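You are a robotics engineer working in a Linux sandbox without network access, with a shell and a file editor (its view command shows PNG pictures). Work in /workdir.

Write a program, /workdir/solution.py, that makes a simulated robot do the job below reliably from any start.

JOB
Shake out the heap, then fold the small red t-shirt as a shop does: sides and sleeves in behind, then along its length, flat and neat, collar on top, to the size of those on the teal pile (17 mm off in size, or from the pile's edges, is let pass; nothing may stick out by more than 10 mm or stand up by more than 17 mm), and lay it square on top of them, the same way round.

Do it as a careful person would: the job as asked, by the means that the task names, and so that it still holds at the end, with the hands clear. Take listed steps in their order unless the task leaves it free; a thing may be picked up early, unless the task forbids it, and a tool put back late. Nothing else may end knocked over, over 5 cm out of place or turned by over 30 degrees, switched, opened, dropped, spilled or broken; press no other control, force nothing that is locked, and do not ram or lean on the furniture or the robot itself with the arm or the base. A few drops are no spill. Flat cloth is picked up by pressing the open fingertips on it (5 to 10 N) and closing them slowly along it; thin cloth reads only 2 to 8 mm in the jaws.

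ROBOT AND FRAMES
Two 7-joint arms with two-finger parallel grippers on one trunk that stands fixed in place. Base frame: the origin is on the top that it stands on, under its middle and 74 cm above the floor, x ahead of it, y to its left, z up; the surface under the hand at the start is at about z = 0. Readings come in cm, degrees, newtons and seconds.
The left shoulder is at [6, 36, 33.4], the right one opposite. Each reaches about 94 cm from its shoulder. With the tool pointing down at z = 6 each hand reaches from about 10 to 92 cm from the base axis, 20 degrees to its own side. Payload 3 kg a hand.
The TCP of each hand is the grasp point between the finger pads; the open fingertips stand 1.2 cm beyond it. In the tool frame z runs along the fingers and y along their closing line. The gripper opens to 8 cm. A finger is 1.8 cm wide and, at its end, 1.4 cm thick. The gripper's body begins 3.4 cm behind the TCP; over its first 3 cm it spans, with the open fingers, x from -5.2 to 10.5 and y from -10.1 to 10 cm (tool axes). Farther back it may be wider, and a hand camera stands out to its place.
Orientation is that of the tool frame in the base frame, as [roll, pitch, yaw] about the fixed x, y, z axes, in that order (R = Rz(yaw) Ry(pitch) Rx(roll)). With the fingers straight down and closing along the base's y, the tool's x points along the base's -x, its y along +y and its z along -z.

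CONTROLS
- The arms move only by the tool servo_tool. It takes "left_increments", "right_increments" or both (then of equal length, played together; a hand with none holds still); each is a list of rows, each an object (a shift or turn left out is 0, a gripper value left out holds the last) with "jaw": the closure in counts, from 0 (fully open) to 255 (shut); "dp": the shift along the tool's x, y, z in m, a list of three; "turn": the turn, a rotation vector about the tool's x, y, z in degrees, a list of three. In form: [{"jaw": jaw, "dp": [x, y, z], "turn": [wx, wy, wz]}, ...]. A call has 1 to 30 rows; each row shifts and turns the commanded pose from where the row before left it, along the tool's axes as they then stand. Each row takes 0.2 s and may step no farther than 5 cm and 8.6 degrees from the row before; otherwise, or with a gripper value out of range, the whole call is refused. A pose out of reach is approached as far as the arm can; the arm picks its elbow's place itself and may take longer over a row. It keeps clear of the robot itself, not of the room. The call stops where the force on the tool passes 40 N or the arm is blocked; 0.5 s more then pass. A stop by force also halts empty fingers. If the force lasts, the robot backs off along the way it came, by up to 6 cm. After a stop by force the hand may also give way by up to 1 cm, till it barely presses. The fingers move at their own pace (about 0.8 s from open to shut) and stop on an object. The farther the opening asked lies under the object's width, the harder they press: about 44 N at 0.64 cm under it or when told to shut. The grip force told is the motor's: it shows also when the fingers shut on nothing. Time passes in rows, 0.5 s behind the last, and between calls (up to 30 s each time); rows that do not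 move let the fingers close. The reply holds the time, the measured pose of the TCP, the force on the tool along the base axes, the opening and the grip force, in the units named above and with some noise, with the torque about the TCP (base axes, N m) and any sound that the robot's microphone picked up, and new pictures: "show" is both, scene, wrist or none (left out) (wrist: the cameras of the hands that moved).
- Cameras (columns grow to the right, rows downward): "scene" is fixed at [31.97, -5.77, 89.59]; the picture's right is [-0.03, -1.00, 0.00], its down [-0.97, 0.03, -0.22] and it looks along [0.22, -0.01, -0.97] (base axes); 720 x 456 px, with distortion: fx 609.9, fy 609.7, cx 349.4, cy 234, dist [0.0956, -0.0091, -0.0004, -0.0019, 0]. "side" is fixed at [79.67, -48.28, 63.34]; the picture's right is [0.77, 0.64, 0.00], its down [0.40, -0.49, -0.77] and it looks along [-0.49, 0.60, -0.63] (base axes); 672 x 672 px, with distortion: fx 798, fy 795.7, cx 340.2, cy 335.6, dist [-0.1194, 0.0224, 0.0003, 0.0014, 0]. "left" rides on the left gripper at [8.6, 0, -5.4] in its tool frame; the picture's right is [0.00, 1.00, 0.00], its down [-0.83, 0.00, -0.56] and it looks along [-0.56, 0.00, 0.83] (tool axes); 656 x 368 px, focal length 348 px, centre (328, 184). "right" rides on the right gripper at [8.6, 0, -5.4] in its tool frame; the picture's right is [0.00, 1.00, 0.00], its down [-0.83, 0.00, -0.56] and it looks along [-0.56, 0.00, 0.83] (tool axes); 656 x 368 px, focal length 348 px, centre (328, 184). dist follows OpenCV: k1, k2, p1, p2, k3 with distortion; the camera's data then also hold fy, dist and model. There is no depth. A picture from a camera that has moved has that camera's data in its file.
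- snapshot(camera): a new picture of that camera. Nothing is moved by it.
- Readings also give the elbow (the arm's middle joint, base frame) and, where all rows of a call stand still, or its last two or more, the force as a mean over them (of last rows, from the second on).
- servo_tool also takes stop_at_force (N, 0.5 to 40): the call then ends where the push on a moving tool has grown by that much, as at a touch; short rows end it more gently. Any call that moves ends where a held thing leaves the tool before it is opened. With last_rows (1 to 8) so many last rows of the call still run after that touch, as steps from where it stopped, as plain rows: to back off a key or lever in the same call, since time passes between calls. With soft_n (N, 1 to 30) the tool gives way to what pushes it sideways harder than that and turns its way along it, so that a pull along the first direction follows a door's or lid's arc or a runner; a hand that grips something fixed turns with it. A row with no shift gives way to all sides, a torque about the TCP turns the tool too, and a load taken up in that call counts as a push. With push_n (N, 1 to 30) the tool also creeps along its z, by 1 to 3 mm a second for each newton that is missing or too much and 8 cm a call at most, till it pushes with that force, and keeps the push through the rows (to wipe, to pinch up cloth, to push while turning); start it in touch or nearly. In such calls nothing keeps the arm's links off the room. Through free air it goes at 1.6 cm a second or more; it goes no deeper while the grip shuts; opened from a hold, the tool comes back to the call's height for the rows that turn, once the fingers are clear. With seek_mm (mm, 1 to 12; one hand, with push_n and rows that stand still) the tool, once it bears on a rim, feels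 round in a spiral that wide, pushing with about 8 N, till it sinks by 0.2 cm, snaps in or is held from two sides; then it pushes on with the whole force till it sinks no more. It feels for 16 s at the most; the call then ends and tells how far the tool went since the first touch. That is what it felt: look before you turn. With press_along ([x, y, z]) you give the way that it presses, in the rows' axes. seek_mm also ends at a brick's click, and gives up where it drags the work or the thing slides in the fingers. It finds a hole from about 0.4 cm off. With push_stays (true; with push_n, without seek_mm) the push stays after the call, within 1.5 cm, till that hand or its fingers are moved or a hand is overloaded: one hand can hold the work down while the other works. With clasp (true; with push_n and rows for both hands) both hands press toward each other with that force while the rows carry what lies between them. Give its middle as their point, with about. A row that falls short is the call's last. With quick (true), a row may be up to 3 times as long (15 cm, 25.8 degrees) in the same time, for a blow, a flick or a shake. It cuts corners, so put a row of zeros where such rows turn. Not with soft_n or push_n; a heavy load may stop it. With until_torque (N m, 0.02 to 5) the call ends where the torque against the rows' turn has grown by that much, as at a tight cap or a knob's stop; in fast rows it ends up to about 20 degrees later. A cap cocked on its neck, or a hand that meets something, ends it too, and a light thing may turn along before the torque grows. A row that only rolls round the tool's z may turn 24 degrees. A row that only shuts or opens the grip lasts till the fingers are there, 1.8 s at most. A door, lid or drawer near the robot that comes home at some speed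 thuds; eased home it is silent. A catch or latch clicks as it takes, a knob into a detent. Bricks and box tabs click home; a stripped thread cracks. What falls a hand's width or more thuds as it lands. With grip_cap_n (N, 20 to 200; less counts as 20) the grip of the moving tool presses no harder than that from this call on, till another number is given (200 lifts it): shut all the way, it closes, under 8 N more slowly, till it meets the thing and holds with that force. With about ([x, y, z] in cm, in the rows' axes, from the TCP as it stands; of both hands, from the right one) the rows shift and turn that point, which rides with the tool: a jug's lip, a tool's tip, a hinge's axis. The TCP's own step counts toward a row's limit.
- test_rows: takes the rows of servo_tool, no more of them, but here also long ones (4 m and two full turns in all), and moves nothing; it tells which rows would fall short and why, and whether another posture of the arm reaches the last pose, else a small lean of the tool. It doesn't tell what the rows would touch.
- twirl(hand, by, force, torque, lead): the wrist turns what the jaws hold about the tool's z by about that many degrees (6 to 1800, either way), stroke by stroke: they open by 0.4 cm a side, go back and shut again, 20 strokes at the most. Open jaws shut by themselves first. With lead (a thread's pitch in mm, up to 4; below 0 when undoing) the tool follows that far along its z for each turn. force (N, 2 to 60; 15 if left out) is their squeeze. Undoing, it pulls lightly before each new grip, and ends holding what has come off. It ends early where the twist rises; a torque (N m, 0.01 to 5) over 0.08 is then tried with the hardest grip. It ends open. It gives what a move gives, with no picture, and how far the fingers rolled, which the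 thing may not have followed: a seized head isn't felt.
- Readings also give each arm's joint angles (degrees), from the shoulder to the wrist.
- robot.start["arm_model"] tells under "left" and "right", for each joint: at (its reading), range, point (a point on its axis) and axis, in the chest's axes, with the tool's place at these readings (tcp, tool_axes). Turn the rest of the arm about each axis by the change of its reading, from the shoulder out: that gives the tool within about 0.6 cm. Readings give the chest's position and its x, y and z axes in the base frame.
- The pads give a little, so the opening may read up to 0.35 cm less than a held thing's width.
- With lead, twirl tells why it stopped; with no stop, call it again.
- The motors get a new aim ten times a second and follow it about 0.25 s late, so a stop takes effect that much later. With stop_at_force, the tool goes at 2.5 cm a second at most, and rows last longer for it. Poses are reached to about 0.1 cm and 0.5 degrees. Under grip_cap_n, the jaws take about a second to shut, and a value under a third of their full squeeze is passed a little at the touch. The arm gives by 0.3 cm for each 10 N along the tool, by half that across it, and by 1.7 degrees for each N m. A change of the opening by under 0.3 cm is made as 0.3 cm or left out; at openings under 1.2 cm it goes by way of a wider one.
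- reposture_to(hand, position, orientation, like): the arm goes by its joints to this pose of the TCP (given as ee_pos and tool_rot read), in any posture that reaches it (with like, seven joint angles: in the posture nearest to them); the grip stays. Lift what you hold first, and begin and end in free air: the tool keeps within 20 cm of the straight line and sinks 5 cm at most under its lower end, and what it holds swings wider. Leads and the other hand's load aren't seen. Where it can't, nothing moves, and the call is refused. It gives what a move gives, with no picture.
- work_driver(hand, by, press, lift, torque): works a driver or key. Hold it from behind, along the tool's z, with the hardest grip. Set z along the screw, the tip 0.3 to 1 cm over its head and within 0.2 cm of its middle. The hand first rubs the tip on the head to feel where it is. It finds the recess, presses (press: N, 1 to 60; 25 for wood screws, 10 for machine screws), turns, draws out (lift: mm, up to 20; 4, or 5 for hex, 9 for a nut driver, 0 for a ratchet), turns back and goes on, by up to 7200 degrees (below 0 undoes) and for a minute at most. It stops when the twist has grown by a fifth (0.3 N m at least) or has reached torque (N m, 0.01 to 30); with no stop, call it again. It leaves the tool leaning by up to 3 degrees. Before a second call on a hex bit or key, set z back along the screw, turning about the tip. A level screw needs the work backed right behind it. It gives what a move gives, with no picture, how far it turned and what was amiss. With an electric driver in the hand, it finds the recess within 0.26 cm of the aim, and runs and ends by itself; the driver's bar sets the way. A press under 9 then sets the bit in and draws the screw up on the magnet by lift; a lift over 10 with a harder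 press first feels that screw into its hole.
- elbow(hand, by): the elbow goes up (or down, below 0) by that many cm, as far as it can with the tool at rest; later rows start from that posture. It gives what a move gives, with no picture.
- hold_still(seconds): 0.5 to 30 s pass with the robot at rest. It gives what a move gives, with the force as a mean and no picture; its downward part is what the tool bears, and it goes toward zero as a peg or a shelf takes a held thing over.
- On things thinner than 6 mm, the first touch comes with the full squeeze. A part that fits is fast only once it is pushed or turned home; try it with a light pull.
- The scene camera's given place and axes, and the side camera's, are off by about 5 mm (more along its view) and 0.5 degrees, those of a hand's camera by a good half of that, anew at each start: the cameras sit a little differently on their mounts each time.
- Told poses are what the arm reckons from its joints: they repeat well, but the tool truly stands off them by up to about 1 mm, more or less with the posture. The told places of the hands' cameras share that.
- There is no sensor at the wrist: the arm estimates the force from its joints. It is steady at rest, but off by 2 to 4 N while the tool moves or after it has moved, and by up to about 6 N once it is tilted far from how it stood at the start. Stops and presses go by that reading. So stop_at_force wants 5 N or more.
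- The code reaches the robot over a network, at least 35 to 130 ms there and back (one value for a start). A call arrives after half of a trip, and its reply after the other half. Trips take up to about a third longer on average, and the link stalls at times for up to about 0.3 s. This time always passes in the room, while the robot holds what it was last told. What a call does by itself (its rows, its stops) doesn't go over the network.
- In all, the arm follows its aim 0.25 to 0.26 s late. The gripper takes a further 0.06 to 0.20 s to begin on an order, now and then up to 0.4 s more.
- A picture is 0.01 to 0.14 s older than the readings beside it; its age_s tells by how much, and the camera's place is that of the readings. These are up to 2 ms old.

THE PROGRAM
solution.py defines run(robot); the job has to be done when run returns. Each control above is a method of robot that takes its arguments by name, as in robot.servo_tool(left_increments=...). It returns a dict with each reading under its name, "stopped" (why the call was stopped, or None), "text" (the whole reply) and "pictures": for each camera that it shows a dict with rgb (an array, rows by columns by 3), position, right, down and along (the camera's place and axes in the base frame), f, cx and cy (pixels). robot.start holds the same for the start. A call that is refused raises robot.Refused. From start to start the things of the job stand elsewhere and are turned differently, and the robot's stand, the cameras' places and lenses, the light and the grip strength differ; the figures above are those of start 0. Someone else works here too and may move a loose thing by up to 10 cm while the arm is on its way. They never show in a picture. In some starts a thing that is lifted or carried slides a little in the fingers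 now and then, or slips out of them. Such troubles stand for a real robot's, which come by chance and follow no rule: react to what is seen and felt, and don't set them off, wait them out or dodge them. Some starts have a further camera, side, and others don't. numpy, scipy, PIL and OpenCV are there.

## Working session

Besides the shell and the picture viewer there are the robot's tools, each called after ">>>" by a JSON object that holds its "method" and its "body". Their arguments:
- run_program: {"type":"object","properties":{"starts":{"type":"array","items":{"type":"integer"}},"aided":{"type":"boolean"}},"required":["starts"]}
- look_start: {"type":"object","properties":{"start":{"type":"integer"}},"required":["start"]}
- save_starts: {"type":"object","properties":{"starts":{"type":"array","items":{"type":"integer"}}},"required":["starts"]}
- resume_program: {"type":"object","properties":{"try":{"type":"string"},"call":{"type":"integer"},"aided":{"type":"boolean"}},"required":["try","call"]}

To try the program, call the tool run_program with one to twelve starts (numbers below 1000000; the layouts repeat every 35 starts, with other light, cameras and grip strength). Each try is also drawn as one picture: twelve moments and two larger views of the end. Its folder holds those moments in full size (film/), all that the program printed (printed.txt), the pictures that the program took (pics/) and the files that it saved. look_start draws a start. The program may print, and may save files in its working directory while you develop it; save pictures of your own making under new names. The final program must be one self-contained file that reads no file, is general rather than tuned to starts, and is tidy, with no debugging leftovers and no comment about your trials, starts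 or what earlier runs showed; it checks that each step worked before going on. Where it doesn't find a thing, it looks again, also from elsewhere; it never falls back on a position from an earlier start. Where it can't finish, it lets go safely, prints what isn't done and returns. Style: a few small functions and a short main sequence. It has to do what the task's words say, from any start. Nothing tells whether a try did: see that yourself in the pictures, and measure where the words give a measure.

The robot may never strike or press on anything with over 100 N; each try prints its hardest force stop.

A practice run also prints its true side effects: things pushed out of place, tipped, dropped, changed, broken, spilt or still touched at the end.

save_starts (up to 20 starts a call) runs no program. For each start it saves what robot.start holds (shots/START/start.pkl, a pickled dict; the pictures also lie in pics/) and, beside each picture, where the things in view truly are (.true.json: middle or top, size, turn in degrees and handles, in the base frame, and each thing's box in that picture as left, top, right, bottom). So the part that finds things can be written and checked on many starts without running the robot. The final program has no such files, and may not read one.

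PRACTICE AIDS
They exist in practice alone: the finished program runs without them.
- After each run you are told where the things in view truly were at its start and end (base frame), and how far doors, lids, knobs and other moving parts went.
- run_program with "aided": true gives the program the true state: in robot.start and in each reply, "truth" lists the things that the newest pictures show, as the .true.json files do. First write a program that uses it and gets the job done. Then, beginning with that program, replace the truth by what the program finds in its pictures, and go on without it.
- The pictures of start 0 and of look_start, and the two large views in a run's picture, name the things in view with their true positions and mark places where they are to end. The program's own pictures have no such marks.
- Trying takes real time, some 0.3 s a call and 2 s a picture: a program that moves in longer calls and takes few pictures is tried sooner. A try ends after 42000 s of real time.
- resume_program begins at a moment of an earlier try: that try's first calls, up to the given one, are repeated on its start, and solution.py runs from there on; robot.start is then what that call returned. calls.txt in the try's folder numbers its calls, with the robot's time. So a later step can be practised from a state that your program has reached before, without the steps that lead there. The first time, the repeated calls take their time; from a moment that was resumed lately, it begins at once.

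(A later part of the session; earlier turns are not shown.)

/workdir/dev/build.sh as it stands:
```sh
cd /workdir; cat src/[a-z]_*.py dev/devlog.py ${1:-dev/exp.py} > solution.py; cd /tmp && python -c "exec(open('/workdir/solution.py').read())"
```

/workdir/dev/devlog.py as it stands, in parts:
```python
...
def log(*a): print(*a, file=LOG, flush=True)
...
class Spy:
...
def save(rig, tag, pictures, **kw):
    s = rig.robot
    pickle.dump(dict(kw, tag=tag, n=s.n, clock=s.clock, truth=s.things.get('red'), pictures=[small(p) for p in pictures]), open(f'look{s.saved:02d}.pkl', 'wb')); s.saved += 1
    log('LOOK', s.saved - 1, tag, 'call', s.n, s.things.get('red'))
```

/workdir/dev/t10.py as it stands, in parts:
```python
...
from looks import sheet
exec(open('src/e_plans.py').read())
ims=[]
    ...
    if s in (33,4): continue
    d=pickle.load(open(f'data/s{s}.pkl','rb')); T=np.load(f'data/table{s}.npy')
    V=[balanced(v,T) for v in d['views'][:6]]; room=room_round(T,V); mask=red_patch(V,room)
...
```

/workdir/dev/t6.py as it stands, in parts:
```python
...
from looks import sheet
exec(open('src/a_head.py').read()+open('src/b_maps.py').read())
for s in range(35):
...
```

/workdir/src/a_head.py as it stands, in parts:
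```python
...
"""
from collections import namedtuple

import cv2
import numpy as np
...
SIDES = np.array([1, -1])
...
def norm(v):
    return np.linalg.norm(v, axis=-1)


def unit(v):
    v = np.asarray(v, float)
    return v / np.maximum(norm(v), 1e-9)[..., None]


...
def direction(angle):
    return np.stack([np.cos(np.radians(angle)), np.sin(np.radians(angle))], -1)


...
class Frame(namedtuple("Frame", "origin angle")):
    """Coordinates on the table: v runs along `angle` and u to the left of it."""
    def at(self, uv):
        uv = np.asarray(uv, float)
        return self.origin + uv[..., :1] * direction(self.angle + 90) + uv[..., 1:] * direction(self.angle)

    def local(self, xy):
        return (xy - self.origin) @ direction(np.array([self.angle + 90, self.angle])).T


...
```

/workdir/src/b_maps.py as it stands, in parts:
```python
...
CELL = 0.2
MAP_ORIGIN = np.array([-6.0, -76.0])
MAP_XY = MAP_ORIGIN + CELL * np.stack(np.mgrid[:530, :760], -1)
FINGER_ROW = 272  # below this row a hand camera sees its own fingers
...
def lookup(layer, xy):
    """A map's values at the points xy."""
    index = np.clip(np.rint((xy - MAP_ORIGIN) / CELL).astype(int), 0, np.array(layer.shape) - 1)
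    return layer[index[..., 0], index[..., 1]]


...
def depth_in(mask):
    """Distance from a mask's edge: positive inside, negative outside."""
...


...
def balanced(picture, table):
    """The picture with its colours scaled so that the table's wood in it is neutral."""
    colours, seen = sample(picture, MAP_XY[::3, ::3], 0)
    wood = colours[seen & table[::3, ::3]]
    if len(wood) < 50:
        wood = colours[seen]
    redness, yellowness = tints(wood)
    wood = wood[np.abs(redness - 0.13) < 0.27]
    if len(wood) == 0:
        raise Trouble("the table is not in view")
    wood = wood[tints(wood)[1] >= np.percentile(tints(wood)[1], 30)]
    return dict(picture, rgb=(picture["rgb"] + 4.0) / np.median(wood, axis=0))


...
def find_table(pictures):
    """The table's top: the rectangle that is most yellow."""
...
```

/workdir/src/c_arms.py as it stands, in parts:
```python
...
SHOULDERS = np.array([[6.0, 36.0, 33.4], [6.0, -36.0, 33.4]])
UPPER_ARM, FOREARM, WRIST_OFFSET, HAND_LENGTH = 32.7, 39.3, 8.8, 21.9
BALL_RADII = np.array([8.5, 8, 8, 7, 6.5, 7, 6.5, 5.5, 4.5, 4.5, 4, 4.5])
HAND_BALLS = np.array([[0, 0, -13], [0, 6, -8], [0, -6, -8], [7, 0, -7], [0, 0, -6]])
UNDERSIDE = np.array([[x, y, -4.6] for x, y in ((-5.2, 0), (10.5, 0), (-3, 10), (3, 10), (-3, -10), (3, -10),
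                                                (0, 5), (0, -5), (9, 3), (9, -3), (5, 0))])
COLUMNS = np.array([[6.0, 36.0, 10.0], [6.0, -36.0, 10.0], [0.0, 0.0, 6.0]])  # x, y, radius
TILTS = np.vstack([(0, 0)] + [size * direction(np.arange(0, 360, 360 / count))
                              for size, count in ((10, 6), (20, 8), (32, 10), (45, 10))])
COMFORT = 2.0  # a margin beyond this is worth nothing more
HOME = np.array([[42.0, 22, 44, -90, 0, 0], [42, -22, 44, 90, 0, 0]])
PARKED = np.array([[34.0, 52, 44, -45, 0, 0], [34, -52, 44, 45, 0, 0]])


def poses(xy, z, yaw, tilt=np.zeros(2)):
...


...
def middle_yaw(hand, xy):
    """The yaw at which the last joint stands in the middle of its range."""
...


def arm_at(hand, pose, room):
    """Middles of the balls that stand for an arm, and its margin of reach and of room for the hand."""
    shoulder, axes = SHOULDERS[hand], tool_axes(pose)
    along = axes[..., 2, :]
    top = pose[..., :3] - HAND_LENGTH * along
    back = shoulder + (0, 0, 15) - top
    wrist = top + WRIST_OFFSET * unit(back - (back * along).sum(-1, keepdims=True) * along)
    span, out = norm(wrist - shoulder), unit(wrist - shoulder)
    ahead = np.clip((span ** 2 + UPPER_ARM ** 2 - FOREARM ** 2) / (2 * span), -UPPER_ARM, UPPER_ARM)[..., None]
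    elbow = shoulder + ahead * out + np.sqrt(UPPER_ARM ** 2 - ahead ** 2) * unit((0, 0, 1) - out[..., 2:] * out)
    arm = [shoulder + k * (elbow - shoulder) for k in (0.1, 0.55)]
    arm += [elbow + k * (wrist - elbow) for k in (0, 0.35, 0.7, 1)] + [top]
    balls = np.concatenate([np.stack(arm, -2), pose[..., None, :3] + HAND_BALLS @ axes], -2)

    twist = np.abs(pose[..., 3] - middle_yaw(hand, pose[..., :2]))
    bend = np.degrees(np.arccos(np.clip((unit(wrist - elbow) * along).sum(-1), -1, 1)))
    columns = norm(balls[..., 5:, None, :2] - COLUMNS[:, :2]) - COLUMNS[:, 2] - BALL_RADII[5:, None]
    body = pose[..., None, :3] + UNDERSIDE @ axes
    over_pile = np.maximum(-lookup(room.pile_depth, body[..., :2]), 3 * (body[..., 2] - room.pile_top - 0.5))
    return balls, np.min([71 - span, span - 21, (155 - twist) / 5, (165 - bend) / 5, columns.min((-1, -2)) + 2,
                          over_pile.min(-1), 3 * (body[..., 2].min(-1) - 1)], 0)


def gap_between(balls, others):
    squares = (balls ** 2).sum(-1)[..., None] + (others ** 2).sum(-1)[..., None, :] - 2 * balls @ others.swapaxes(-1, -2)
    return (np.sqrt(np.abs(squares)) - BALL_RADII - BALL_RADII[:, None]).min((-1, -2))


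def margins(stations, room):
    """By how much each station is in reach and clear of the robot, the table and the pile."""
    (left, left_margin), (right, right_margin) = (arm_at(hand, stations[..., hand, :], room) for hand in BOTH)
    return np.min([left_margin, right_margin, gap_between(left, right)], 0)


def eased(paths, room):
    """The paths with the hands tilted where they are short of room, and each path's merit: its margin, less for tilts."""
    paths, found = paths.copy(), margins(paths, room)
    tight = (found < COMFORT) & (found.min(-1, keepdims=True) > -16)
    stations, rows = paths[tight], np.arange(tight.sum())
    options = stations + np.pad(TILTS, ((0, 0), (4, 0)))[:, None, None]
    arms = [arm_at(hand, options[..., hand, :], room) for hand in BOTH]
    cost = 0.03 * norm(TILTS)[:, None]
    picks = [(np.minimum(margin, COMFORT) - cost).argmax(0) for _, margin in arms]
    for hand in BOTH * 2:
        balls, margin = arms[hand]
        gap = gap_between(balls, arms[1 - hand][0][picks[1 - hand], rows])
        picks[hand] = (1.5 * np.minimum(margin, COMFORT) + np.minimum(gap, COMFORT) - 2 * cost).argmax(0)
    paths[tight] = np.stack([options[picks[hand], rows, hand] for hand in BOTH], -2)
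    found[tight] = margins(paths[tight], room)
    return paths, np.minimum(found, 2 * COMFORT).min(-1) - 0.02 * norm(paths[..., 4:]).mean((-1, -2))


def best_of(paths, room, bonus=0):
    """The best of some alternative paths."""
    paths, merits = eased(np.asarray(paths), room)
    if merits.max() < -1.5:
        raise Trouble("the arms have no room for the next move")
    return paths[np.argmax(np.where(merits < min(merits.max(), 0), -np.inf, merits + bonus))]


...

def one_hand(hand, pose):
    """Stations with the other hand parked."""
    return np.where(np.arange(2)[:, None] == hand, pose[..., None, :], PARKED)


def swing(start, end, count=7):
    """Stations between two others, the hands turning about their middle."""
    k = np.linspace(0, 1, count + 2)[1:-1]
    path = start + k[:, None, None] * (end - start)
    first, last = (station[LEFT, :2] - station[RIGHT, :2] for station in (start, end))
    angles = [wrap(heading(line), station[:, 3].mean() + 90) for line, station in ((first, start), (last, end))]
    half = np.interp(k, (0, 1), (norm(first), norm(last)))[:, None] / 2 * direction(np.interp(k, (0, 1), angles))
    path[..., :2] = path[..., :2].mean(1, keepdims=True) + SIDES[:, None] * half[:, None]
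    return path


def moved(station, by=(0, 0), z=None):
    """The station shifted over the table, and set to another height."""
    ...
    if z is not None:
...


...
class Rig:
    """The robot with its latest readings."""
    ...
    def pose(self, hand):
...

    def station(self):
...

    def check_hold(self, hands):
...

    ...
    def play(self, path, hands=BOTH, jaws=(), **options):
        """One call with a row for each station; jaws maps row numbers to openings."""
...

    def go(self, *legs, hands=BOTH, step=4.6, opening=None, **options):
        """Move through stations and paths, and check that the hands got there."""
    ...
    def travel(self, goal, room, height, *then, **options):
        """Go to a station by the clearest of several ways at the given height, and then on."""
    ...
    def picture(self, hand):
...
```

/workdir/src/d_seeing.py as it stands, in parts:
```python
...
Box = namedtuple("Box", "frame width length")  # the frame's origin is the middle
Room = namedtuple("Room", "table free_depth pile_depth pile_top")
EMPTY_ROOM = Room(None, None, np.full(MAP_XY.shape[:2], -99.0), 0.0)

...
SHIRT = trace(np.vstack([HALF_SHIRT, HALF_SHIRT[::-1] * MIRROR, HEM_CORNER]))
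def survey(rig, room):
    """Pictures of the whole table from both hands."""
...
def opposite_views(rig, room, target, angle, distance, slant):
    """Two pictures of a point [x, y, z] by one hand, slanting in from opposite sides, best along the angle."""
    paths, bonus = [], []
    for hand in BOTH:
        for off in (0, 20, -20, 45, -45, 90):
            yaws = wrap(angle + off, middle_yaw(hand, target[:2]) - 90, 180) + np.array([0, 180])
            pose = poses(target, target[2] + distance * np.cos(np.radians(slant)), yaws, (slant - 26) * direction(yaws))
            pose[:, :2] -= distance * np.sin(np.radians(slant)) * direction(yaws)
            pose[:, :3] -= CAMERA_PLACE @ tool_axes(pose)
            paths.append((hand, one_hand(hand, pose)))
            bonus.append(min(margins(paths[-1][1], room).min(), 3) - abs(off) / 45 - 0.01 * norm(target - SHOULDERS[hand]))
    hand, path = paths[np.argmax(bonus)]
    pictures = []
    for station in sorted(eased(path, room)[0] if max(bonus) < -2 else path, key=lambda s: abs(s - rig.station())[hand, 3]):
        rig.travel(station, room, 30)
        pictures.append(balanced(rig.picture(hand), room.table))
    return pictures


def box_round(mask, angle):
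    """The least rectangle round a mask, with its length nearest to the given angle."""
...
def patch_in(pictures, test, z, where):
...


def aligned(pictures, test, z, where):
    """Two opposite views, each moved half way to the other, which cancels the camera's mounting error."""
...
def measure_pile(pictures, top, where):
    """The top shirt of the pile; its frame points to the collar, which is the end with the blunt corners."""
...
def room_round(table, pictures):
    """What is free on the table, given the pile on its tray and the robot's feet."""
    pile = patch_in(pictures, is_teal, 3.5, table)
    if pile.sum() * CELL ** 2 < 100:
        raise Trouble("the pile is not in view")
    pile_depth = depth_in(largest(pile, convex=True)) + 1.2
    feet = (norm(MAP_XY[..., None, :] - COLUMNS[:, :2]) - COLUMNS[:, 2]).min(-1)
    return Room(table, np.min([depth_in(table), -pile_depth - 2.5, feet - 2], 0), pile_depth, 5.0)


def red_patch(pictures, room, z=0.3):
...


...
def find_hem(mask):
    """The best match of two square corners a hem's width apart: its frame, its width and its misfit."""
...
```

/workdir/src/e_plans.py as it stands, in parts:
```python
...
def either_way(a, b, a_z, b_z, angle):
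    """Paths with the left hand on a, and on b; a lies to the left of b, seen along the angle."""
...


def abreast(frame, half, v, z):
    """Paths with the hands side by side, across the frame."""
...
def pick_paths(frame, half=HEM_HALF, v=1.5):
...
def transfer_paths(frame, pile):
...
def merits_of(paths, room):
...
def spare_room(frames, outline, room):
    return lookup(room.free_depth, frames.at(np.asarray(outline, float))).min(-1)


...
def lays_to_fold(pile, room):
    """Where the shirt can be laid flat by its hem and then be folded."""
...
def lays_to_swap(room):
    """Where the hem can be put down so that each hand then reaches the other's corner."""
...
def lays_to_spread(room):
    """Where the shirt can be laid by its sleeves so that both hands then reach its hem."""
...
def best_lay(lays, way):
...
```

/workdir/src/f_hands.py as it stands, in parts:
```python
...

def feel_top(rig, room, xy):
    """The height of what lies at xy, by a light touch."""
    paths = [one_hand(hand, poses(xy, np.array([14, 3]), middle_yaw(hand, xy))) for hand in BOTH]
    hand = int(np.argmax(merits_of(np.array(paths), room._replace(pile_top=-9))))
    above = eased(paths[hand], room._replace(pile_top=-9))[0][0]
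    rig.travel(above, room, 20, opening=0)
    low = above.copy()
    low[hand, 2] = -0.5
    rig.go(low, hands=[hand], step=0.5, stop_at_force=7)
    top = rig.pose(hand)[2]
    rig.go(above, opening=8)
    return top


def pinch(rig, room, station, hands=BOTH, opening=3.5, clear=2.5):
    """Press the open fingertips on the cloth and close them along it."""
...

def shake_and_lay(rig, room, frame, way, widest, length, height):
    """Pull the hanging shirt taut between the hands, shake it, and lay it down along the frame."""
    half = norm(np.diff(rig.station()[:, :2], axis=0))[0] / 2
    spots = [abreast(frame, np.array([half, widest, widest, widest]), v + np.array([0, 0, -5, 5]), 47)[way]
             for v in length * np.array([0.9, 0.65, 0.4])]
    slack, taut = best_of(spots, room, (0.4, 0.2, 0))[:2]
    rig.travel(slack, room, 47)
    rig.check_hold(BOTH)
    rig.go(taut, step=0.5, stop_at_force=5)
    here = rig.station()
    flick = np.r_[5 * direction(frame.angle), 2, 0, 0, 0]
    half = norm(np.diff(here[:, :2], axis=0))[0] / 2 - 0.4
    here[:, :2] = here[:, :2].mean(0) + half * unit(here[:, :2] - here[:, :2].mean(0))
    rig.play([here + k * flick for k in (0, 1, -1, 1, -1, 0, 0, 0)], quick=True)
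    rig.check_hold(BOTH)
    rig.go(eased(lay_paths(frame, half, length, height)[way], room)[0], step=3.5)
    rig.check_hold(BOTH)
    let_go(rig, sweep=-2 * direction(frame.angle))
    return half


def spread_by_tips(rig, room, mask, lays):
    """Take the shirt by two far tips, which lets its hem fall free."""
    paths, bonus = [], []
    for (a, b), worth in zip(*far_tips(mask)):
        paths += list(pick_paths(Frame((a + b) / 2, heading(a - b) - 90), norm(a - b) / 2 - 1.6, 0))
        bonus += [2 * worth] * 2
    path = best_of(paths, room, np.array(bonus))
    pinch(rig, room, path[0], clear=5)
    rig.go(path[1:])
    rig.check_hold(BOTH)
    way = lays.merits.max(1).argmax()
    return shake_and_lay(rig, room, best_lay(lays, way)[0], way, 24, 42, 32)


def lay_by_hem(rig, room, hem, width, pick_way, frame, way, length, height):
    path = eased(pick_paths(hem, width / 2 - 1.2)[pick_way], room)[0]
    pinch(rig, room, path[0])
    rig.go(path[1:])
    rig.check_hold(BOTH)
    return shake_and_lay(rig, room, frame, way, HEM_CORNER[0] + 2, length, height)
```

View /workdir/viz/a.jpg

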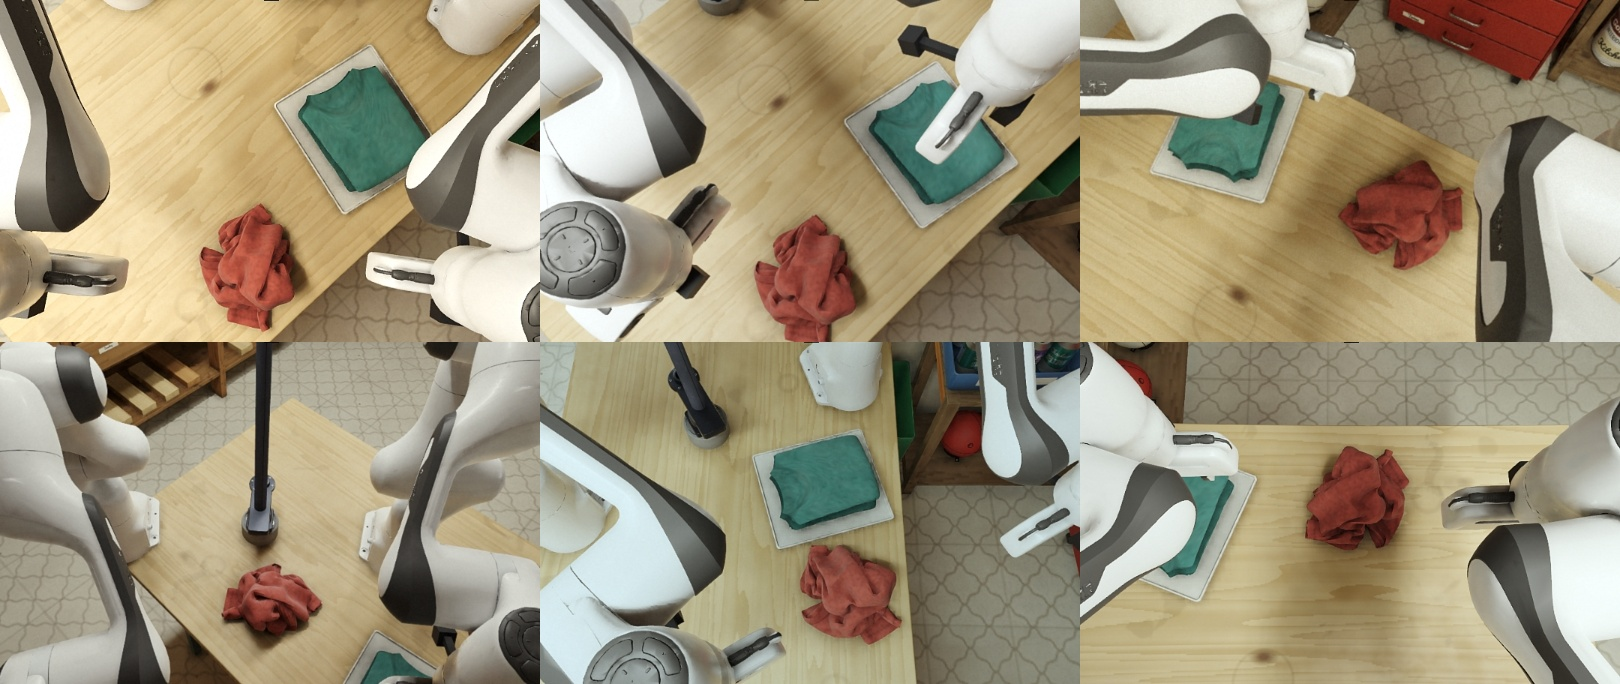

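```bash
cd /workdir; python - <<'EOF'
import re
p='src/c_arms.py'; s=open(p).read()
s=s.replace("BALL_RADII = np.array([8.5, 8, 8, 7, 6.5, 7, 6.5, 5.5, 4.5, 4.5, 4, 4.5])","BALL_RADII = np.array([11, 10, 9, 8, 8.5, 10.5, 7, 6, 5, 5, 4.5, 4.5])")
s=s.replace("COLUMNS = np.array([[6.0, 36.0, 10.0], [6.0, -36.0, 10.0], [0.0, 0.0, 6.0]])  # x, y, radius",
"COLUMNS = np.array([[6.0, 36.0, 10.0], [6.0, -36.0, 10.0], [0.0, 0.0, 4.0]])  # x, y, radius")
s=s.replace("PARKED = np.array([[34.0, 52, 44, -45, 0, 0], [34, -52, 44, 45, 0, 0]])\n","")
old=s[s.index("    columns = norm(balls"):s.index("def gap_between")]
new='''    columns = norm(balls[..., 6:, None, :2] - COLUMNS[:, :2]) - COLUMNS[:, 2] - BALL_RADII[6:, None]
    wrist_room = norm(wrist[..., None, :2] - COLUMNS[:, :2]) - COLUMNS[:, 2] - (7 + 2 * np.eye(3)[1 - hand])
    body = pose[..., None, :3] + UNDERSIDE @ axes
    over_pile = np.maximum(-lookup(room.pile_depth, body[..., :2]), 3 * (body[..., 2] - room.pile_top - 0.5))
    return balls, np.min([71 - span, span - 22, (155 - twist) / 5, (165 - bend) / 5, columns.min((-1, -2)),
                          wrist_room.min(-1), elbow[..., 0] + 6, lookup(room.air_depth, balls[..., 5:, :2]).min(-1),
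                          over_pile.min(-1), 3 * (body[..., 2].min(-1) - 1)], 0)


'''
s=s.replace(old,new)
old=s[s.index("def eased("):s.index("def best_of")]
new='''def tilted(stations, room):
    """The stations with each hand at the tilt that gives the most room."""
    options = stations + np.pad(TILTS, ((0, 0), (4, 0)))[:, None, None]
    arms = [arm_at(hand, options[..., hand, :], room) for hand in BOTH]
    cost, rows = 0.03 * norm(TILTS)[:, None], np.arange(len(stations))
    picks = [(np.minimum(margin, COMFORT) - cost).argmax(0) for _, margin in arms]
    for hand in BOTH * 2:
        balls, margin = arms[hand]
        gap = gap_between(balls, arms[1 - hand][0][picks[1 - hand], rows])
        picks[hand] = (1.5 * np.minimum(margin, COMFORT) + np.minimum(gap, COMFORT) - 2 * cost).argmax(0)
    return np.stack([options[picks[hand], rows, hand] for hand in BOTH], -2)


def eased(paths, room):
    """The paths with the hands tilted where they are short of room, and each path's merit: its margin, less for tilts."""
    paths, found = paths.copy(), margins(paths, room)
    tight = np.argwhere((found < COMFORT) & (found.min(-1, keepdims=True) > -16))
    for first in range(0, len(tight), 60):
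        index = tuple(tight[first:first + 60].T)
        paths[index] = tilted(paths[index], room)
        found[index] = margins(paths[index], room)
    return paths, np.minimum(found, 2 * COMFORT).min(-1) - 0.02 * norm(paths[..., 4:]).mean((-1, -2))


'''
s=s.replace(old,new)
old=s[s.index("def one_hand("):s.index("def swing")]
new='''def parked(room):
    """The station with both hands well aside."""
    spots = [poses(SHOULDERS[hand, :2] + 42 * direction(SIDES[hand] * np.arange(40, -41, -10)), 32, -45 * SIDES[hand])
             for hand in BOTH]
    return np.stack([spots[hand][np.argmax(np.minimum(arm_at(hand, spots[hand], room)[1], COMFORT))] for hand in BOTH])


def one_hand(hand, pose, room):
    """Stations with the other hand parked."""
    return np.where(np.arange(2)[:, None] == hand, pose[..., None, :], parked(room))


'''
s=s.replace(old,new)
open(p,'w').write(s)

p='src/d_seeing.py'; s=open(p).read()
s=s.replace('''Room = namedtuple("Room", "table free_depth pile_depth pile_top")
EMPTY_ROOM = Room(None, None, np.full(MAP_XY.shape[:2], -99.0), 0.0)''','''Room = namedtuple("Room", "table free_depth air_depth pile_depth pile_top")
EMPTY_ROOM = Room(None, None, np.full(MAP_XY.shape[:2], 99.0), np.full(MAP_XY.shape[:2], -99.0), 0.0)''')
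s=s.replace("one_hand(hand, pose)))","one_hand(hand, pose, room)))")
s=s.replace("    return Room(table, np.min([depth_in(table), -pile_depth - 2.5, feet - 2], 0), pile_depth, 5.0)",
'''    air = np.maximum(depth_in(table) + 3, np.minimum(34 - np.abs(MAP_XY[..., 1]), 62 - MAP_XY[..., 0]))
    return Room(table, np.min([depth_in(table), -pile_depth - 2.5, feet - 2], 0), air, pile_depth, 5.0)''')
open(p,'w').write(s)
p='src/f_hands.py'; s=open(p).read()
s=s.replace("middle_yaw(hand, xy))) for hand","middle_yaw(hand, xy)), room) for hand")
s=s.replace("rig.go(low, hands=[hand], step=0.5, stop_at_force=7)","rig.go(np.stack([above, low])[::1].mean(0) + np.eye(2)[hand][:, None] * (0, 0, 0.5, 0, 0, 0), hands=[hand])\n    rig.go(low, hands=[hand], step=0.17, stop_at_force=6)")
open(p,'w').write(s)
EOF
cat > dev/t8.py <<'EOF'
import pickle, cv2, numpy as np, sys, time,os,glob
sys.path.insert(0,'dev')
np.set_printoptions(precision=1,suppress=True,linewidth=200)
exec(''.join(open(f).read() for f in sorted(glob.glob('src/[a-z]_*.py'))))
def room_of(s):
    d=pickle.load(open(f'data/s{s}.pkl','rb')); T=np.load(f'data/table{s}.npy')
    V=[balanced(v,T) for v in d['views'][:6]]
    if d['truth']:
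        top=max([x for x in d['truth'] if 'teal' in x['name']],key=lambda x:x['centre'][2]); P=Frame(np.array(top['centre'][:2]),top['yaw']+90)
    else: P=box_round(patch_in(V,is_teal,3.7,T),-100).frame
    return room_round(T,V),Box(P,18.3,22.0)
EOF
cat > dev/t9.py <<'EOF'
exec(open('dev/t8.py').read())
import resource
for s in map(int,sys.argv[1:]):
    room,pile=room_of(s); t=time.time()
    L=lays_to_fold(pile,room),lays_to_swap(room),lays_to_spread(room)
    out=[]
    for l in L:
        out.append(' / '.join('%3.0f %3.0f %4.0f: %4.1f'%(*best_lay(l,w)[0].origin,best_lay(l,w)[0].angle,best_lay(l,w)[1]) for w in (0,1)))
    put=merits_of(transfer_paths(pile.frame,pile)[1],room)
    print('%2d'%s,'%2.0fs'%(time.time()-t),' | '.join(out),put,parked(room)[:,:2].round(0).ravel(),resource.getrusage(0).ru_maxrss//1000,flush=True)
EOF
(python dev/t9.py 0 1 2 3 4 5 6 7 8 9 10 11 12 13 14 15 16 > /tmp/a.txt 2>&1 & python dev/t9.py 17 18 19 20 21 22 23 24 25 26 27 28 29 30 31 32 34 > /tmp/b.txt 2>&1; wait; cat /tmp/a.txt /tmp/b.txt)
```

```text
 0 14s  20   0  -30:  2.0 /  42 -32  100:  0.6 |  40   0  -90:  2.9 /  42   2  -90:  2.3 |  25 -22   30:  2.8 /  52 -18  150:  2.9 [  1.9 -17.8] [ 38.  63.  47. -43.] 303
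 1 13s  28   0  -40:  2.2 /  42 -32  100:  1.0 |  40   0  -90:  2.9 /  48   5  -80:  2.4 |  32 -28   50:  3.7 /  65 -10 -170:  3.9 [  1.6 -21.3] [ 42.  57.  47. -43.] 320
 2 15s  20   5  -30:  1.8 /  42 -32  100:  0.8 |  40   0  -90:  2.9 /  45   8 -100:  2.4 |  22   0  -10:  2.2 /  52 -18  150:  2.8 [  1.4 -20.3] [ 42.  57.  45. -50.] 320
 3 14s  18  -2   20:  1.7 /  40 -18  100:  1.0 |  35  -8   80:  2.6 /  40 -12  110:  2.7 |  20  -2   20:  2.3 /  55   8 -160:  2.5 [  1.3 -28.7] [ 38.  63.  45. -22.] 320
 4 11s  55  12 -100: -0.7 /  60  -2 -130:  2.1 |  42  -5  -80:  1.8 /  52 -12  -90:  2.1 |  32 -32   40:  4.6 /  68 -22 -180:  4.4 [-17.9  -2.6] [ 45.  22.  42. -57.] 320
 5 15s  25   0  -40:  1.3 /  45 -35  110: -0.2 |  40  -8  -90:  2.0 /  50  -2 -110:  2.2 |  20 -28   10:  2.2 /  48   2 -130:  2.2 [  1.6 -16.9] [ 45.  50.  42. -57.] 320
 6 14s  22  -5  -30:  1.8 /  42 -32  110: -0.2 |  40  -8  -90:  2.0 /  42  -2  -90:  2.2 |  22 -25   10:  2.3 /  60 -20 -170:  2.7 [  3.3 -16.6] [ 45.  50.  45. -50.] 320
 7 15s  20   8  -30:  2.2 /  42 -32  100:  1.0 |  40   0  -90:  2.9 /  38   5  -80:  2.3 |  25 -25   50:  2.3 /  52 -18  150:  2.9 [  2.6 -20.9] [ 38.  63.  47. -43.] 323
 8 15s  20   2  -30:  1.9 /  42 -35  100:  0.8 |  40   0  -90:  2.9 /  45   8 -100:  2.4 |  22 -28   50:  2.0 /  52 -18  150:  2.5 [  2.9 -18.1] [ 38.  63.  47. -43.] 323
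 9 14s  20   8  -30:  2.0 /  42 -35  100:  0.7 |  32  10  -90:  2.2 /  45   8 -100:  2.4 |  22   0  -10:  2.2 /  52 -18  150:  2.6 [  2.1 -20.1] [ 38.  63.  47. -43.] 351
10 10s  42 -32  100: -0.6 /  60   0 -130:  2.1 |  30   5  -70:  2.3 /  48   0  -80:  2.4 |  28 -30   20:  4.6 /  68 -12 -160:  4.6 [-18.2  -6.6] [ 45.  22.  38. -63.] 351
11 14s  20   2  -30:  2.0 /  42 -32  100:  0.7 |  40   0  -90:  2.9 /  48   8 -100:  2.3 |  30 -25   60:  2.4 /  52 -18  150:  2.9 [  1.4 -21.1] [ 38.  63.  47. -43.] 351
12 14s  20   0  -30:  2.1 /  38  15  -80:  1.4 |  40   0  -90:  2.9 /  38  10  -80:  2.5 |  25 -22   30:  3.1 /  52 -18  150:  2.9 [  0.4 -26.3] [ 38.  63.  47. -43.] 351
13  2s  22  40  -20: -6.9 /  32  12 -150: -5.8 |  32  15   60: -1.1 /  10 -15  100: -1.2 |  10  50 -110: -6.4 /  10  -5  160: -3.0 [ 2.2 -9.8] [ 38.  63.  45. -22.] 351
14 15s  20  -2  -30:  1.9 /  42 -32  100:  0.5 |  40   0  -90:  2.9 /  42  -2  -90:  2.2 |  25 -28   50:  2.5 /  52 -18  150:  2.9 [  1.9 -17.4] [ 42.  57.  45. -50.] 351
15 14s  15  -2  -10:  2.0 /  38  15  -90:  0.9 |  40   0  -90:  2.9 /  38  10  -80:  2.5 |  42 -20  100:  2.2 /  60  -2 -180:  2.3 [  1.6 -22.8] [ 38.  63.  48. -36.] 351
16 10s  28 -20   10:  1.7 /  58  -2 -100: -0.2 |  42  -5  -80:  1.8 /  52 -12  -90:  2.1 |  28 -35   20:  4.6 /  70 -28 -180:  4.4 [ 1.  -3.4] [ 45.  22.  42. -57.] 351
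17 14s  28   0  -40:  2.4 /  42 -32  100:  1.0 |  40   0  -90:  2.9 /  38   5  -80:  2.3 |  35 -22   70:  3.2 /  52 -18  150:  2.9 [  2.4 -22. ] [ 42.  57.  45. -50.] 303
18  9s  28 -22   10:  1.7 /  62   0 -130:  1.7 |  42  -5  -80:  1.8 /  52 -12  -90:  2.1 |  28 -30   20:  4.6 /  70 -28 -180:  4.4 [-0.8 -0.5] [ 45.  22.  38. -63.] 320
19  4s  32   5  -10: -3.8 /  55 -18 -120: -3.2 |  52 -18   80: -1.5 /  42 -12 -100:  1.1 |  22 -38    0:  2.4 /  60 -40 -180:  2.1 [ 2.7 -5.3] [ 48.  36.  38. -63.] 320
20 13s  15   0  -20:  0.3 /  42 -28  110:  0.1 |  32  10  -90:  2.2 /  35   8 -100:  2.2 |  20   5  -20:  1.6 /  55 -10  160:  2.0 [  1.7 -16.9] [ 38.  63.  47. -43.] 354
21 15s  18   0  -20:  1.8 /  42 -35  100:  0.8 |  40   0  -90:  2.5 /  45   8 -100:  2.4 |  22   0  -10:  2.1 /  52 -18  150:  2.6 [  2.2 -18.7] [ 42.  57.  45. -50.] 354
22 15s  20   2  -30:  1.9 /  42 -32  100:  0.8 |  40   0  -90:  2.9 /  45   8 -100:  2.4 |  22   0  -10:  2.5 /  52 -18  150:  2.8 [  1.5 -20.1] [ 38.  63.  48. -36.] 354
23 15s  20   5  -30:  2.1 /  42 -32  100:  1.0 |  40   0  -90:  2.9 /  45 -20  100:  2.3 |  35 -22   70:  2.4 /  52 -18  150:  2.9 [  1.6 -24.3] [ 38.  63.  47. -43.] 354
24 14s  22  -5  -30:  1.9 /  48 -35  110:  0.1 |  45  -2  -90:  2.0 /  42  -2  -90:  2.2 |  22 -28   20:  2.7 /  52  -2 -140:  2.4 [  2.  -17.5] [ 42.  57.  45. -50.] 354
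25 15s  15  -2  -10:  1.7 /  42 -25  100:  0.8 |  32  10  -90:  2.3 /  35   8  -90:  2.4 |  28 -20   70:  2.0 /  58 -10  160:  2.4 [  1.7 -24.9] [ 38.  63.  45. -50.] 354
26 14s  28   0  -40:  2.1 /  52   2 -110:  0.2 |  48   2 -100:  2.1 /  42   2 -100:  2.1 |  20 -25   20:  2.3 /  52 -18  150:  2.8 [ 2.7 -8.5] [ 38.  63.  45. -50.] 354
27 14s  22 -20   50:  2.0 /  32  18  -80:  1.4 |  35  -8   80:  2.6 /  42 -10  110:  2.7 |  45 -20  100:  2.6 /  55   8 -160:  2.5 [ -2.4 -31.2] [ 38.  63.  45. -22.] 354
28 13s  22   5  -30:  2.6 /  55  10 -100:  1.3 |  40   0  -90:  2.9 /  48   5  -80:  2.4 |  28 -25   20:  3.7 /  68 -12 -160:  3.7 [  2.  -21.4] [ 42.  57.  45. -50.] 354
29 13s  25 -22   50:  2.1 /  38  15  -80:  1.5 |  40   0  -90:  2.9 /  32  10  -60:  2.6 |  35 -22   70:  2.9 /  52 -18  150:  2.9 [  0.3 -27.3] [ 38.  63.  48. -36.] 354
30 11s  25  -5  -40:  1.4 /  48  -2 -100: -0.2 |  40  -8  -90:  2.0 /  50  -2 -100:  1.9 |  20 -30   10:  2.6 /  62 -30 -180:  2.8 [ 2.7 -8.9] [ 47.  43.  42. -57.] 354
31 15s  15  -2  -10:  2.1 /  42 -22  100:  1.4 |  40   0  -90:  2.9 /  42 -10  110:  2.7 |  38 -20   90:  2.7 /  52 -18  150:  2.8 [  1.3 -27.9] [ 38.  63.  48. -36.] 354
32 14s  20   8  -30:  2.1 /  42 -32  100:  1.0 |  40   0  -90:  2.9 /  45 -18  100:  2.3 |  25 -25   50:  2.6 /  52 -18  150:  2.9 [  1.7 -22.5] [ 42.  57.  47. -43.] 354
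34 15s  15  -2  -10:  2.1 /  32  18  -80:  1.4 |  35  -8   80:  2.6 /  42 -10  110:  2.7 |  38 -20   90:  2.7 /  58  10 -160:  2.5 [  1.5 -28.1] [ 38.  63.  47. -29.] 354
```

```bash
cd /workdir; python - <<'EOF'
p='src/c_arms.py'; s=open(p).read()
old=s[s.index("def margins("):s.index("def tilted")]
new='''def margins(stations, room):
    """By how much each station is in reach and clear of the robot, the table and the pile."""
    found = []
    for part in np.array_split(stations.reshape(-1, 2, 6), stations.size // 12000 + 1):
        (left, left_margin), (right, right_margin) = (arm_at(hand, part[:, hand], room) for hand in BOTH)
        found.append(np.min([left_margin, right_margin, gap_between(left, right)], 0))
    return np.concatenate(found).reshape(stations.shape[:-2])


'''
s=s.replace(old,new); open(p,'w').write(s)
p='src/e_plans.py'; s=open(p).read()
s=s.replace("    return lookup(room.free_depth, frames.at(np.asarray(outline, float))).min(-1)","    return reduce(np.minimum, (lookup(room.free_depth, frames.at([point]))[..., 0] for point in outline))")
open(p,'w').write(s)
p='src/a_head.py'; s=open(p).read()
s=s.replace("from collections import namedtuple\n","from collections import namedtuple\nfrom functools import reduce\n")
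open(p,'w').write(s)
EOF
cat > /tmp/m.py <<'EOF'
exec(open('dev/t8.py').read())
import resource
R=lambda t:print(t,resource.getrusage(0).ru_maxrss//1000)
R('import')
room,pile=room_of(0); R('room'); t=time.time()
lays_to_fold(pile,room); R('fold'); print(time.time()-t)
lays_to_swap(room); R('swap'); print(time.time()-t)
lays_to_spread(room); R('spread'); print(time.time()-t)
d=pickle.load(open(f'data/s0.pkl','rb')); find_table(d['views'][:6]); R('table')
EOF
python /tmp/m.py; free -m
```

```text
import 111
room 217
fold 217
5.814945459365845
swap 217
11.91480278968811
spread 217
15.132463455200195
table 217
               total        used        free      shared  buff/cache   available
Mem:            3984         326        3333          13         545        3657
Swap:              0           0           0
```

```bash
cd /workdir; python - <<'EOF'
p='src/b_maps.py'; s=open(p).read()
s=s.replace("MAP_XY = MAP_ORIGIN + CELL * np.stack(np.mgrid[:530, :760], -1)","MAP_XY = (MAP_ORIGIN + CELL * np.stack(np.mgrid[:530, :760], -1)).astype(np.float32)")
s=s.replace("rgb=(picture[\"rgb\"] + 4.0) / np.median(wood, axis=0))","rgb=(picture[\"rgb\"] + np.float32(4)) / np.median(wood, axis=0))")
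open(p,'w').write(s)
p='src/f_hands.py'; s=open(p).read()
old=s[s.index("def feel_top"):s.index("def shake_and_lay")]
new='''def pinch(rig, room, station, opening=3.5, toward=np.array([0.1, 0]), top=0.0, clear=1.0):
    """Press the open fingertips on the cloth and close them along it, so that they meet at the station.

    While they close, the hands shift by half the opening times `toward`: one finger then stands still.
    """
    start = moved(station, -opening / 2 * toward)
    rig.travel(moved(start, z=top + 12), room, top + 18, moved(start, z=top + clear + 2), moved(start, z=top + clear),
               opening=opening)
    waits = int(2 + 2.5 * clear)
    shut = np.r_[np.zeros(waits), np.linspace(0, 1, 7)[1:], 1, 1]
    here = rig.station()
    rig.play([moved(here, k * opening / 2 * toward) for k in shut], BOTH,
             {row: opening * (1 - shut[row]) for row in range(waits, waits + 6)}, push_n=7)


def let_go(rig, way, sweep=2.0, opening=2.4):
    """Open the fingers while moving on, which lays the pinched edge over, and rise."""
    here = rig.station()
    steps = [(k * opening / 2, 0) for k in (0.33, 0.67, 1)]
    steps += [(opening / 2 + k * sweep, z) for k, z in ((0.3, 0), (0.65, 0), (1, 0.2), (1.3, 1.5), (1.3, 5), (1.3, 9))]
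    rig.play([moved(here, shift * way, here[:, 2] + z) for shift, z in steps], BOTH,
             {row: opening * (row + 1) / 3 for row in range(3)})


'''
s=s.replace(old,new)
s=s.replace("let_go(rig, sweep=-2 * direction(frame.angle))","let_go(rig, -direction(frame.angle))")
s=s.replace("pinch(rig, room, path[0], clear=5)","pinch(rig, room, path[0], clear=3)")
s=s.replace("""    path = eased(pick_paths(hem, width / 2 - 1.2)[pick_way], room)[0]
    pinch(rig, room, path[0])""","""    path = eased(pick_paths(hem, width / 2 - 1.2, 2.2)[pick_way], room)[0]
    pinch(rig, room, path[0], 3.2, direction(hem.angle))""")
s+='''

def fold_over(rig, room, crease, grips, opening, arch, spare, thickness):
    """Pinch the cloth at two places behind a crease and carry them over it; the crease's frame points the way."""
    grips = grips[np.argsort(-crease.local(grips)[:, 0])]
    turn = np.linspace(0, np.pi, 9)
    ends, heights = [], []
    for u, v in crease.local(grips):
        ends.append(crease.at(np.stack([u + 0 * turn, v * np.cos(turn) - spare * turn / np.pi], -1)))
        heights.append(thickness - arch * v * np.sin(turn))
    path = best_of(either_way(*ends, *heights, crease.angle), room)
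    pinch(rig, room, path[0], opening, direction(crease.angle))
    rig.go(path[1:], step=1.6)
    rig.check_hold(BOTH)
    let_go(rig, direction(crease.angle))
'''
open(p,'w').write(s)
p='src/d_seeing.py'; s=open(p).read()
s+='''

def fitted(mask, frame, outline):
    """The frame, near the given one, in which an outline best follows the mask's edge."""
    depth = depth_in(mask)

    def misfit(change):
        points = Frame(frame.origin + change[:2], frame.angle + 2 * change[2]).at(outline)
        return np.minimum(np.abs(lookup(depth, points)), 2).mean()

    best = minimize(misfit, np.zeros(3), method="Nelder-Mead", options=dict(initial_simplex=np.eye(4, 3) * 1.5, xatol=0.02))
    return Frame(frame.origin + best.x[:2], frame.angle + 2 * best.x[2])


def edge_of(mask, frame, start, way):
    """The last point of a mask on a line, in the frame's coordinates."""
    line = np.asarray(start, float) + np.arange(0, 45, 0.05)[:, None] * unit(way)
    return line[np.flatnonzero(np.r_[True, lookup(mask, frame.at(line))[1:]])[-1]]


def close_look(rig, room, frame, v, distance=55, z=0.3):
    """Two opposite pictures of the cloth that lies round a place of the frame, and its mask."""
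    middle = frame.at((0, v))
    pictures = opposite_views(rig, room, np.r_[middle, z], frame.angle, distance, 18)
    pictures = aligned(pictures, is_red, z, room.table)
    return pictures, red_patch(pictures, room, z)
'''
open(p,'w').write(s)
EOF
cat > dev/exp.py <<'EOF'
def run(robot):
    rig = Rig(Spy(robot))
    try: experiment(rig)
    except Trouble as e: print('TROUBLE', rig.robot.n, e); log('TROUBLE', e, rig.now['text'])
def experiment(rig):
    rng = np.random.default_rng(int(abs(rig.station().sum()) * 100))
    P = dict(bite=rng.choice([1.6, 2.2]), arch=rng.choice([0.4, 0.75]), sbite=rng.choice([2.2, 3.2]), tbite=rng.choice([3.5, 4.5])); log('PARAMS', P); print({k: float(v) for k, v in P.items()})
    pictures = survey(rig, EMPTY_ROOM); table = find_table(pictures)
    pictures = [balanced(p, table) for p in pictures]
    room = room_round(table, pictures); mask = red_patch(pictures, room)
    centre = MAP_XY[room.pile_depth > 0].mean(0); top = 4.2
    rough = box_round(room.pile_depth > 0, 0)
    pile = measure_pile(opposite_views(rig, room, np.r_[centre, top], rough.frame.angle + 45, 46, 25), top, norm(MAP_XY - centre) < 22)
    log('PILE', top, pile); t = time.time()
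    fold, spread = lays_to_fold(pile, room), lays_to_spread(room)
    log('PLAN', time.time() - t, *[best_lay(l, w) for l in (fold, spread) for w in (0, 1)])
    pickle.dump(dict(room=tuple(room), pile=(tuple(pile.frame), pile.width, pile.length)), open('room.pkl', 'wb'))
    for k in range(3):
        log('HALF', spread_by_tips(rig, room, mask, spread))
        pictures = [balanced(p, table) for p in survey(rig, room)]
        mask = red_patch(pictures, room); hem, width, misfit = find_hem(mask)
        save(rig, f'tips', pictures, mask=mask); log('HEM', hem, width, misfit)
        print('tips', rig.robot.n, rig.robot.things['red']['lies_open'], round(misfit, 2), end='; ')
        if misfit < 1.8: break
    else: return
    picks = merits_of(pick_paths(hem, width / 2 - 1.2), room); log('PICKS', picks)
    way = int(fold.merits.max(1).argmax()); frame = best_lay(fold, way)[0]
    log('HALF', lay_by_hem(rig, room, hem, width, int(picks.argmax()), frame, way, 45, 41), picks.argmax(), way)
    def look(tag, frame, v, distance=55, z=0.3):
        pictures, mask = close_look(rig, room, frame, v, distance, z); save(rig, tag, pictures, mask=mask, frame=tuple(frame)); return mask
    mask = look('flat', frame, 20); frame = fitted(mask, frame, SHIRT); log('FRAME', frame)
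    print('flat', rig.robot.n, rig.robot.things['red']['lies_open'], end='; ')
    save(rig, 'neck', opposite_views(rig, room, np.r_[frame.at((0, 35)), 0], frame.angle, 32, 15), frame=tuple(frame))
    W = 9.2
    for side in SIDES:
        uv = frame.local(MAP_XY[mask]); cuff = uv[np.argmax(side * uv[:, 0] + 0.2 * uv[:, 1])]
        hem_v = edge_of(mask, frame, (side * 12, 10), (0, -1))[1] + 1.3
        grips = np.array([edge_of(mask, frame, (0, hem_v + 1), (side, 0)) - (side * P['bite'], 1), cuff - (side * 2.6, 0.3)]); log('GRIPS', grips)
        fold_over(rig, room, Frame(frame.at((side * W, 0)), frame.angle - 90 * side), frame.at(grips), 3.2, 0.75, 0.4, 0.9)
        mask = look(f'side{side}', frame, 20)
    ends = np.array([edge_of(mask, frame, (side * 7, 30), (0, 1)) for side in SIDES]); L = frame.local(MAP_XY[mask])[:, 1].max()
    crease = L - 22.0; log('ENDS', ends, L)
    fold_over(rig, room, Frame(frame.at((0, crease)), frame.angle + 180), frame.at(ends - (0, P['sbite'])), P['sbite'] + 1, P['arch'], 1.0, 1.3)
    mask = look('length', frame, 8, 42, 0.6)
    box = box_round(mask, frame.angle); log('BOX', box); f = box.frame
    print('packet', rig.robot.n, round(box.width, 1), round(box.length, 1), end='; ')
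    ends = np.array([edge_of(mask, f, (side * 7, 0), (0, -1)) for side in SIDES]); v = ends[:, 1].mean() + P['tbite']; hang = box.length / 2 - v
    target = Frame(pile.frame.origin, pile.frame.angle + 180)
    lift = abreast(f, 7, v + hang * np.array([0, 0.1, 0.5, 0.9, 1]), np.array([1, 4, 0.6 * hang, hang, hang + 9]))
    put = abreast(target, 7, v + np.array([hang + 3, hang + 3, hang / 2 + 3, 3, 0]), top + np.array([hang + 5, hang + 1, hang / 2 + 1, 2.2, 1.3]))
    (lift, m1), (put, m2) = eased(lift, room), eased(put, room); way = np.minimum(m1, m2).argmax(); log('TRANSFER', m1, m2)
    pinch(rig, room, lift[way, 0], P['tbite'] + 1, direction(f.angle), 0.5)
    rig.go(lift[way, 1:], step=2.5); rig.check_hold(BOTH)
    rig.travel(put[way, 0], room, hang + 9, step=3); rig.go(put[way, 1:], step=1.6); rig.check_hold(BOTH)
    let_go(rig, -direction(target.angle))
    look('pile', target, 0, 42, top + 0.6)
    save(rig, 'slant', opposite_views(rig, room, np.r_[target.origin, top], target.angle + 45, 36, 50), frame=tuple(target))
    print('done', rig.robot.n)
EOF
sh dev/build.sh; python dev/fake.py 12; tail -n 12 /tmp/log.txt | cut -c1-250
```

```text
{'bite': 2.2, 'arch': 0.75, 'sbite': 3.2, 'tbite': 4.5}
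tips 31 0.21 2.72; tips 49 0.21 2.72; tips 67 0.21 2.72; 
#53 real 0 clk 105.5 l [43.4, 0.3, 47.0, -60.0, 0.9, -1.5] F[0.0, 0.0, 0.0] g0.3 r [53.9, -18.0, 47.0, 120.0, -0.9, 1.5] F[0.0, 0.0, 0.0] g0.3 None [] 5
#54 real 0 clk 111.6 l [36.6, 11.9, 47.0, -60.0, -0.0, -0.0] F[0.0, 0.0, 0.0] g0.3 r [60.6, -29.6, 47.0, 120.0, 0.0, 0.0] F[0.0, 0.0, 0.0] g0.3 None ['stop_at_force'] 28
#55 real 0 clk 113.7 l [36.8, 11.6, 47.0, -60.0, -0.0, -0.0] F[0.0, 0.0, 0.0] g0.3 r [60.4, -29.3, 47.0, 120.0, 0.0, 0.0] F[0.0, 0.0, 0.0] g0.3 None ['quick'] 8
#56 real 0 clk 119.0 l [14.5, -1.3, 0.6, -60.0, -5.0, 8.7] F[0.0, 0.0, 0.0] g0.3 r [38.1, -42.2, 0.6, 120.0, 0.0, 0.0] F[0.0, 0.0, 0.0] g0.3 None [] 24
#57 real 0 clk 121.3 l [11.2, -3.2, 9.6, -60.0, -5.0, 8.7] F[0.0, 0.0, 0.0] g2.415686274509804 r [34.8, -44.1, 9.6, 120.0, 0.0, 0.0] F[0.0, 0.0, 0.0] g2.415686274509804 None [] 9
HALF 23.599999999999998
#58 real 0 clk 127.8 l [38.6, 17.6, 45.7, -6.9, -0.6, 1.0] F[0.0, 0.0, 0.0] g2.415686274509804 r [41.0, -23.1, 45.7, 13.8, 0.0, -0.0] F[0.0, 0.0, 0.0] g2.415686274509804 None [] 30
#59 real 0 clk 128.7 l [42.0, 20.0, 47.0, 0.0, 0.0, 0.0] F[0.0, 0.0, 0.0] g2.415686274509804 r [42.0, -20.0, 47.0, 0.0, 0.0, -0.0] F[0.0, 0.0, 0.0] g2.415686274509804 None [] 2
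#62 real 0 clk 130.0 l [42.0, 20.0, 47.0, 0.0, -23.0, 0.0] F[0.0, 0.0, 0.0] g2.415686274509804 r [42.0, -20.0, 47.0, 0.0, -23.0, 0.0] F[0.0, 0.0, 0.0] g2.415686274509804 None [] 4
#65 real 0 clk 131.3 l [42.0, 20.0, 47.0, 0.0, -45.0, -0.0] F[0.0, 0.0, 0.0] g2.415686274509804 r [42.0, -20.0, 47.0, 0.0, -45.0, -0.0] F[0.0, 0.0, 0.0] g2.415686274509804 None [] 4
LOOK 2 tips call 67 {'name': 'small red t-shirt', 'centre': [56.6, 4.5, 3.1], 'corners': [[46.8, 0.6, 0.1], [65.5, -4.1, 1.9], [65.6, 5.8, 7.4], [50.5, 15.7, 0.2]], 'top_z': 10.1, 'own_corners': [[59.8, 5.3, 0.8], [57.3, 6.3, 0.1], [51.6, 13.7, 0.1],
HEM Frame(origin=array([59.12,  6.88]), angle=np.float64(-137.81771284438202)) 24.063253152343947 2.7157795298126026
```

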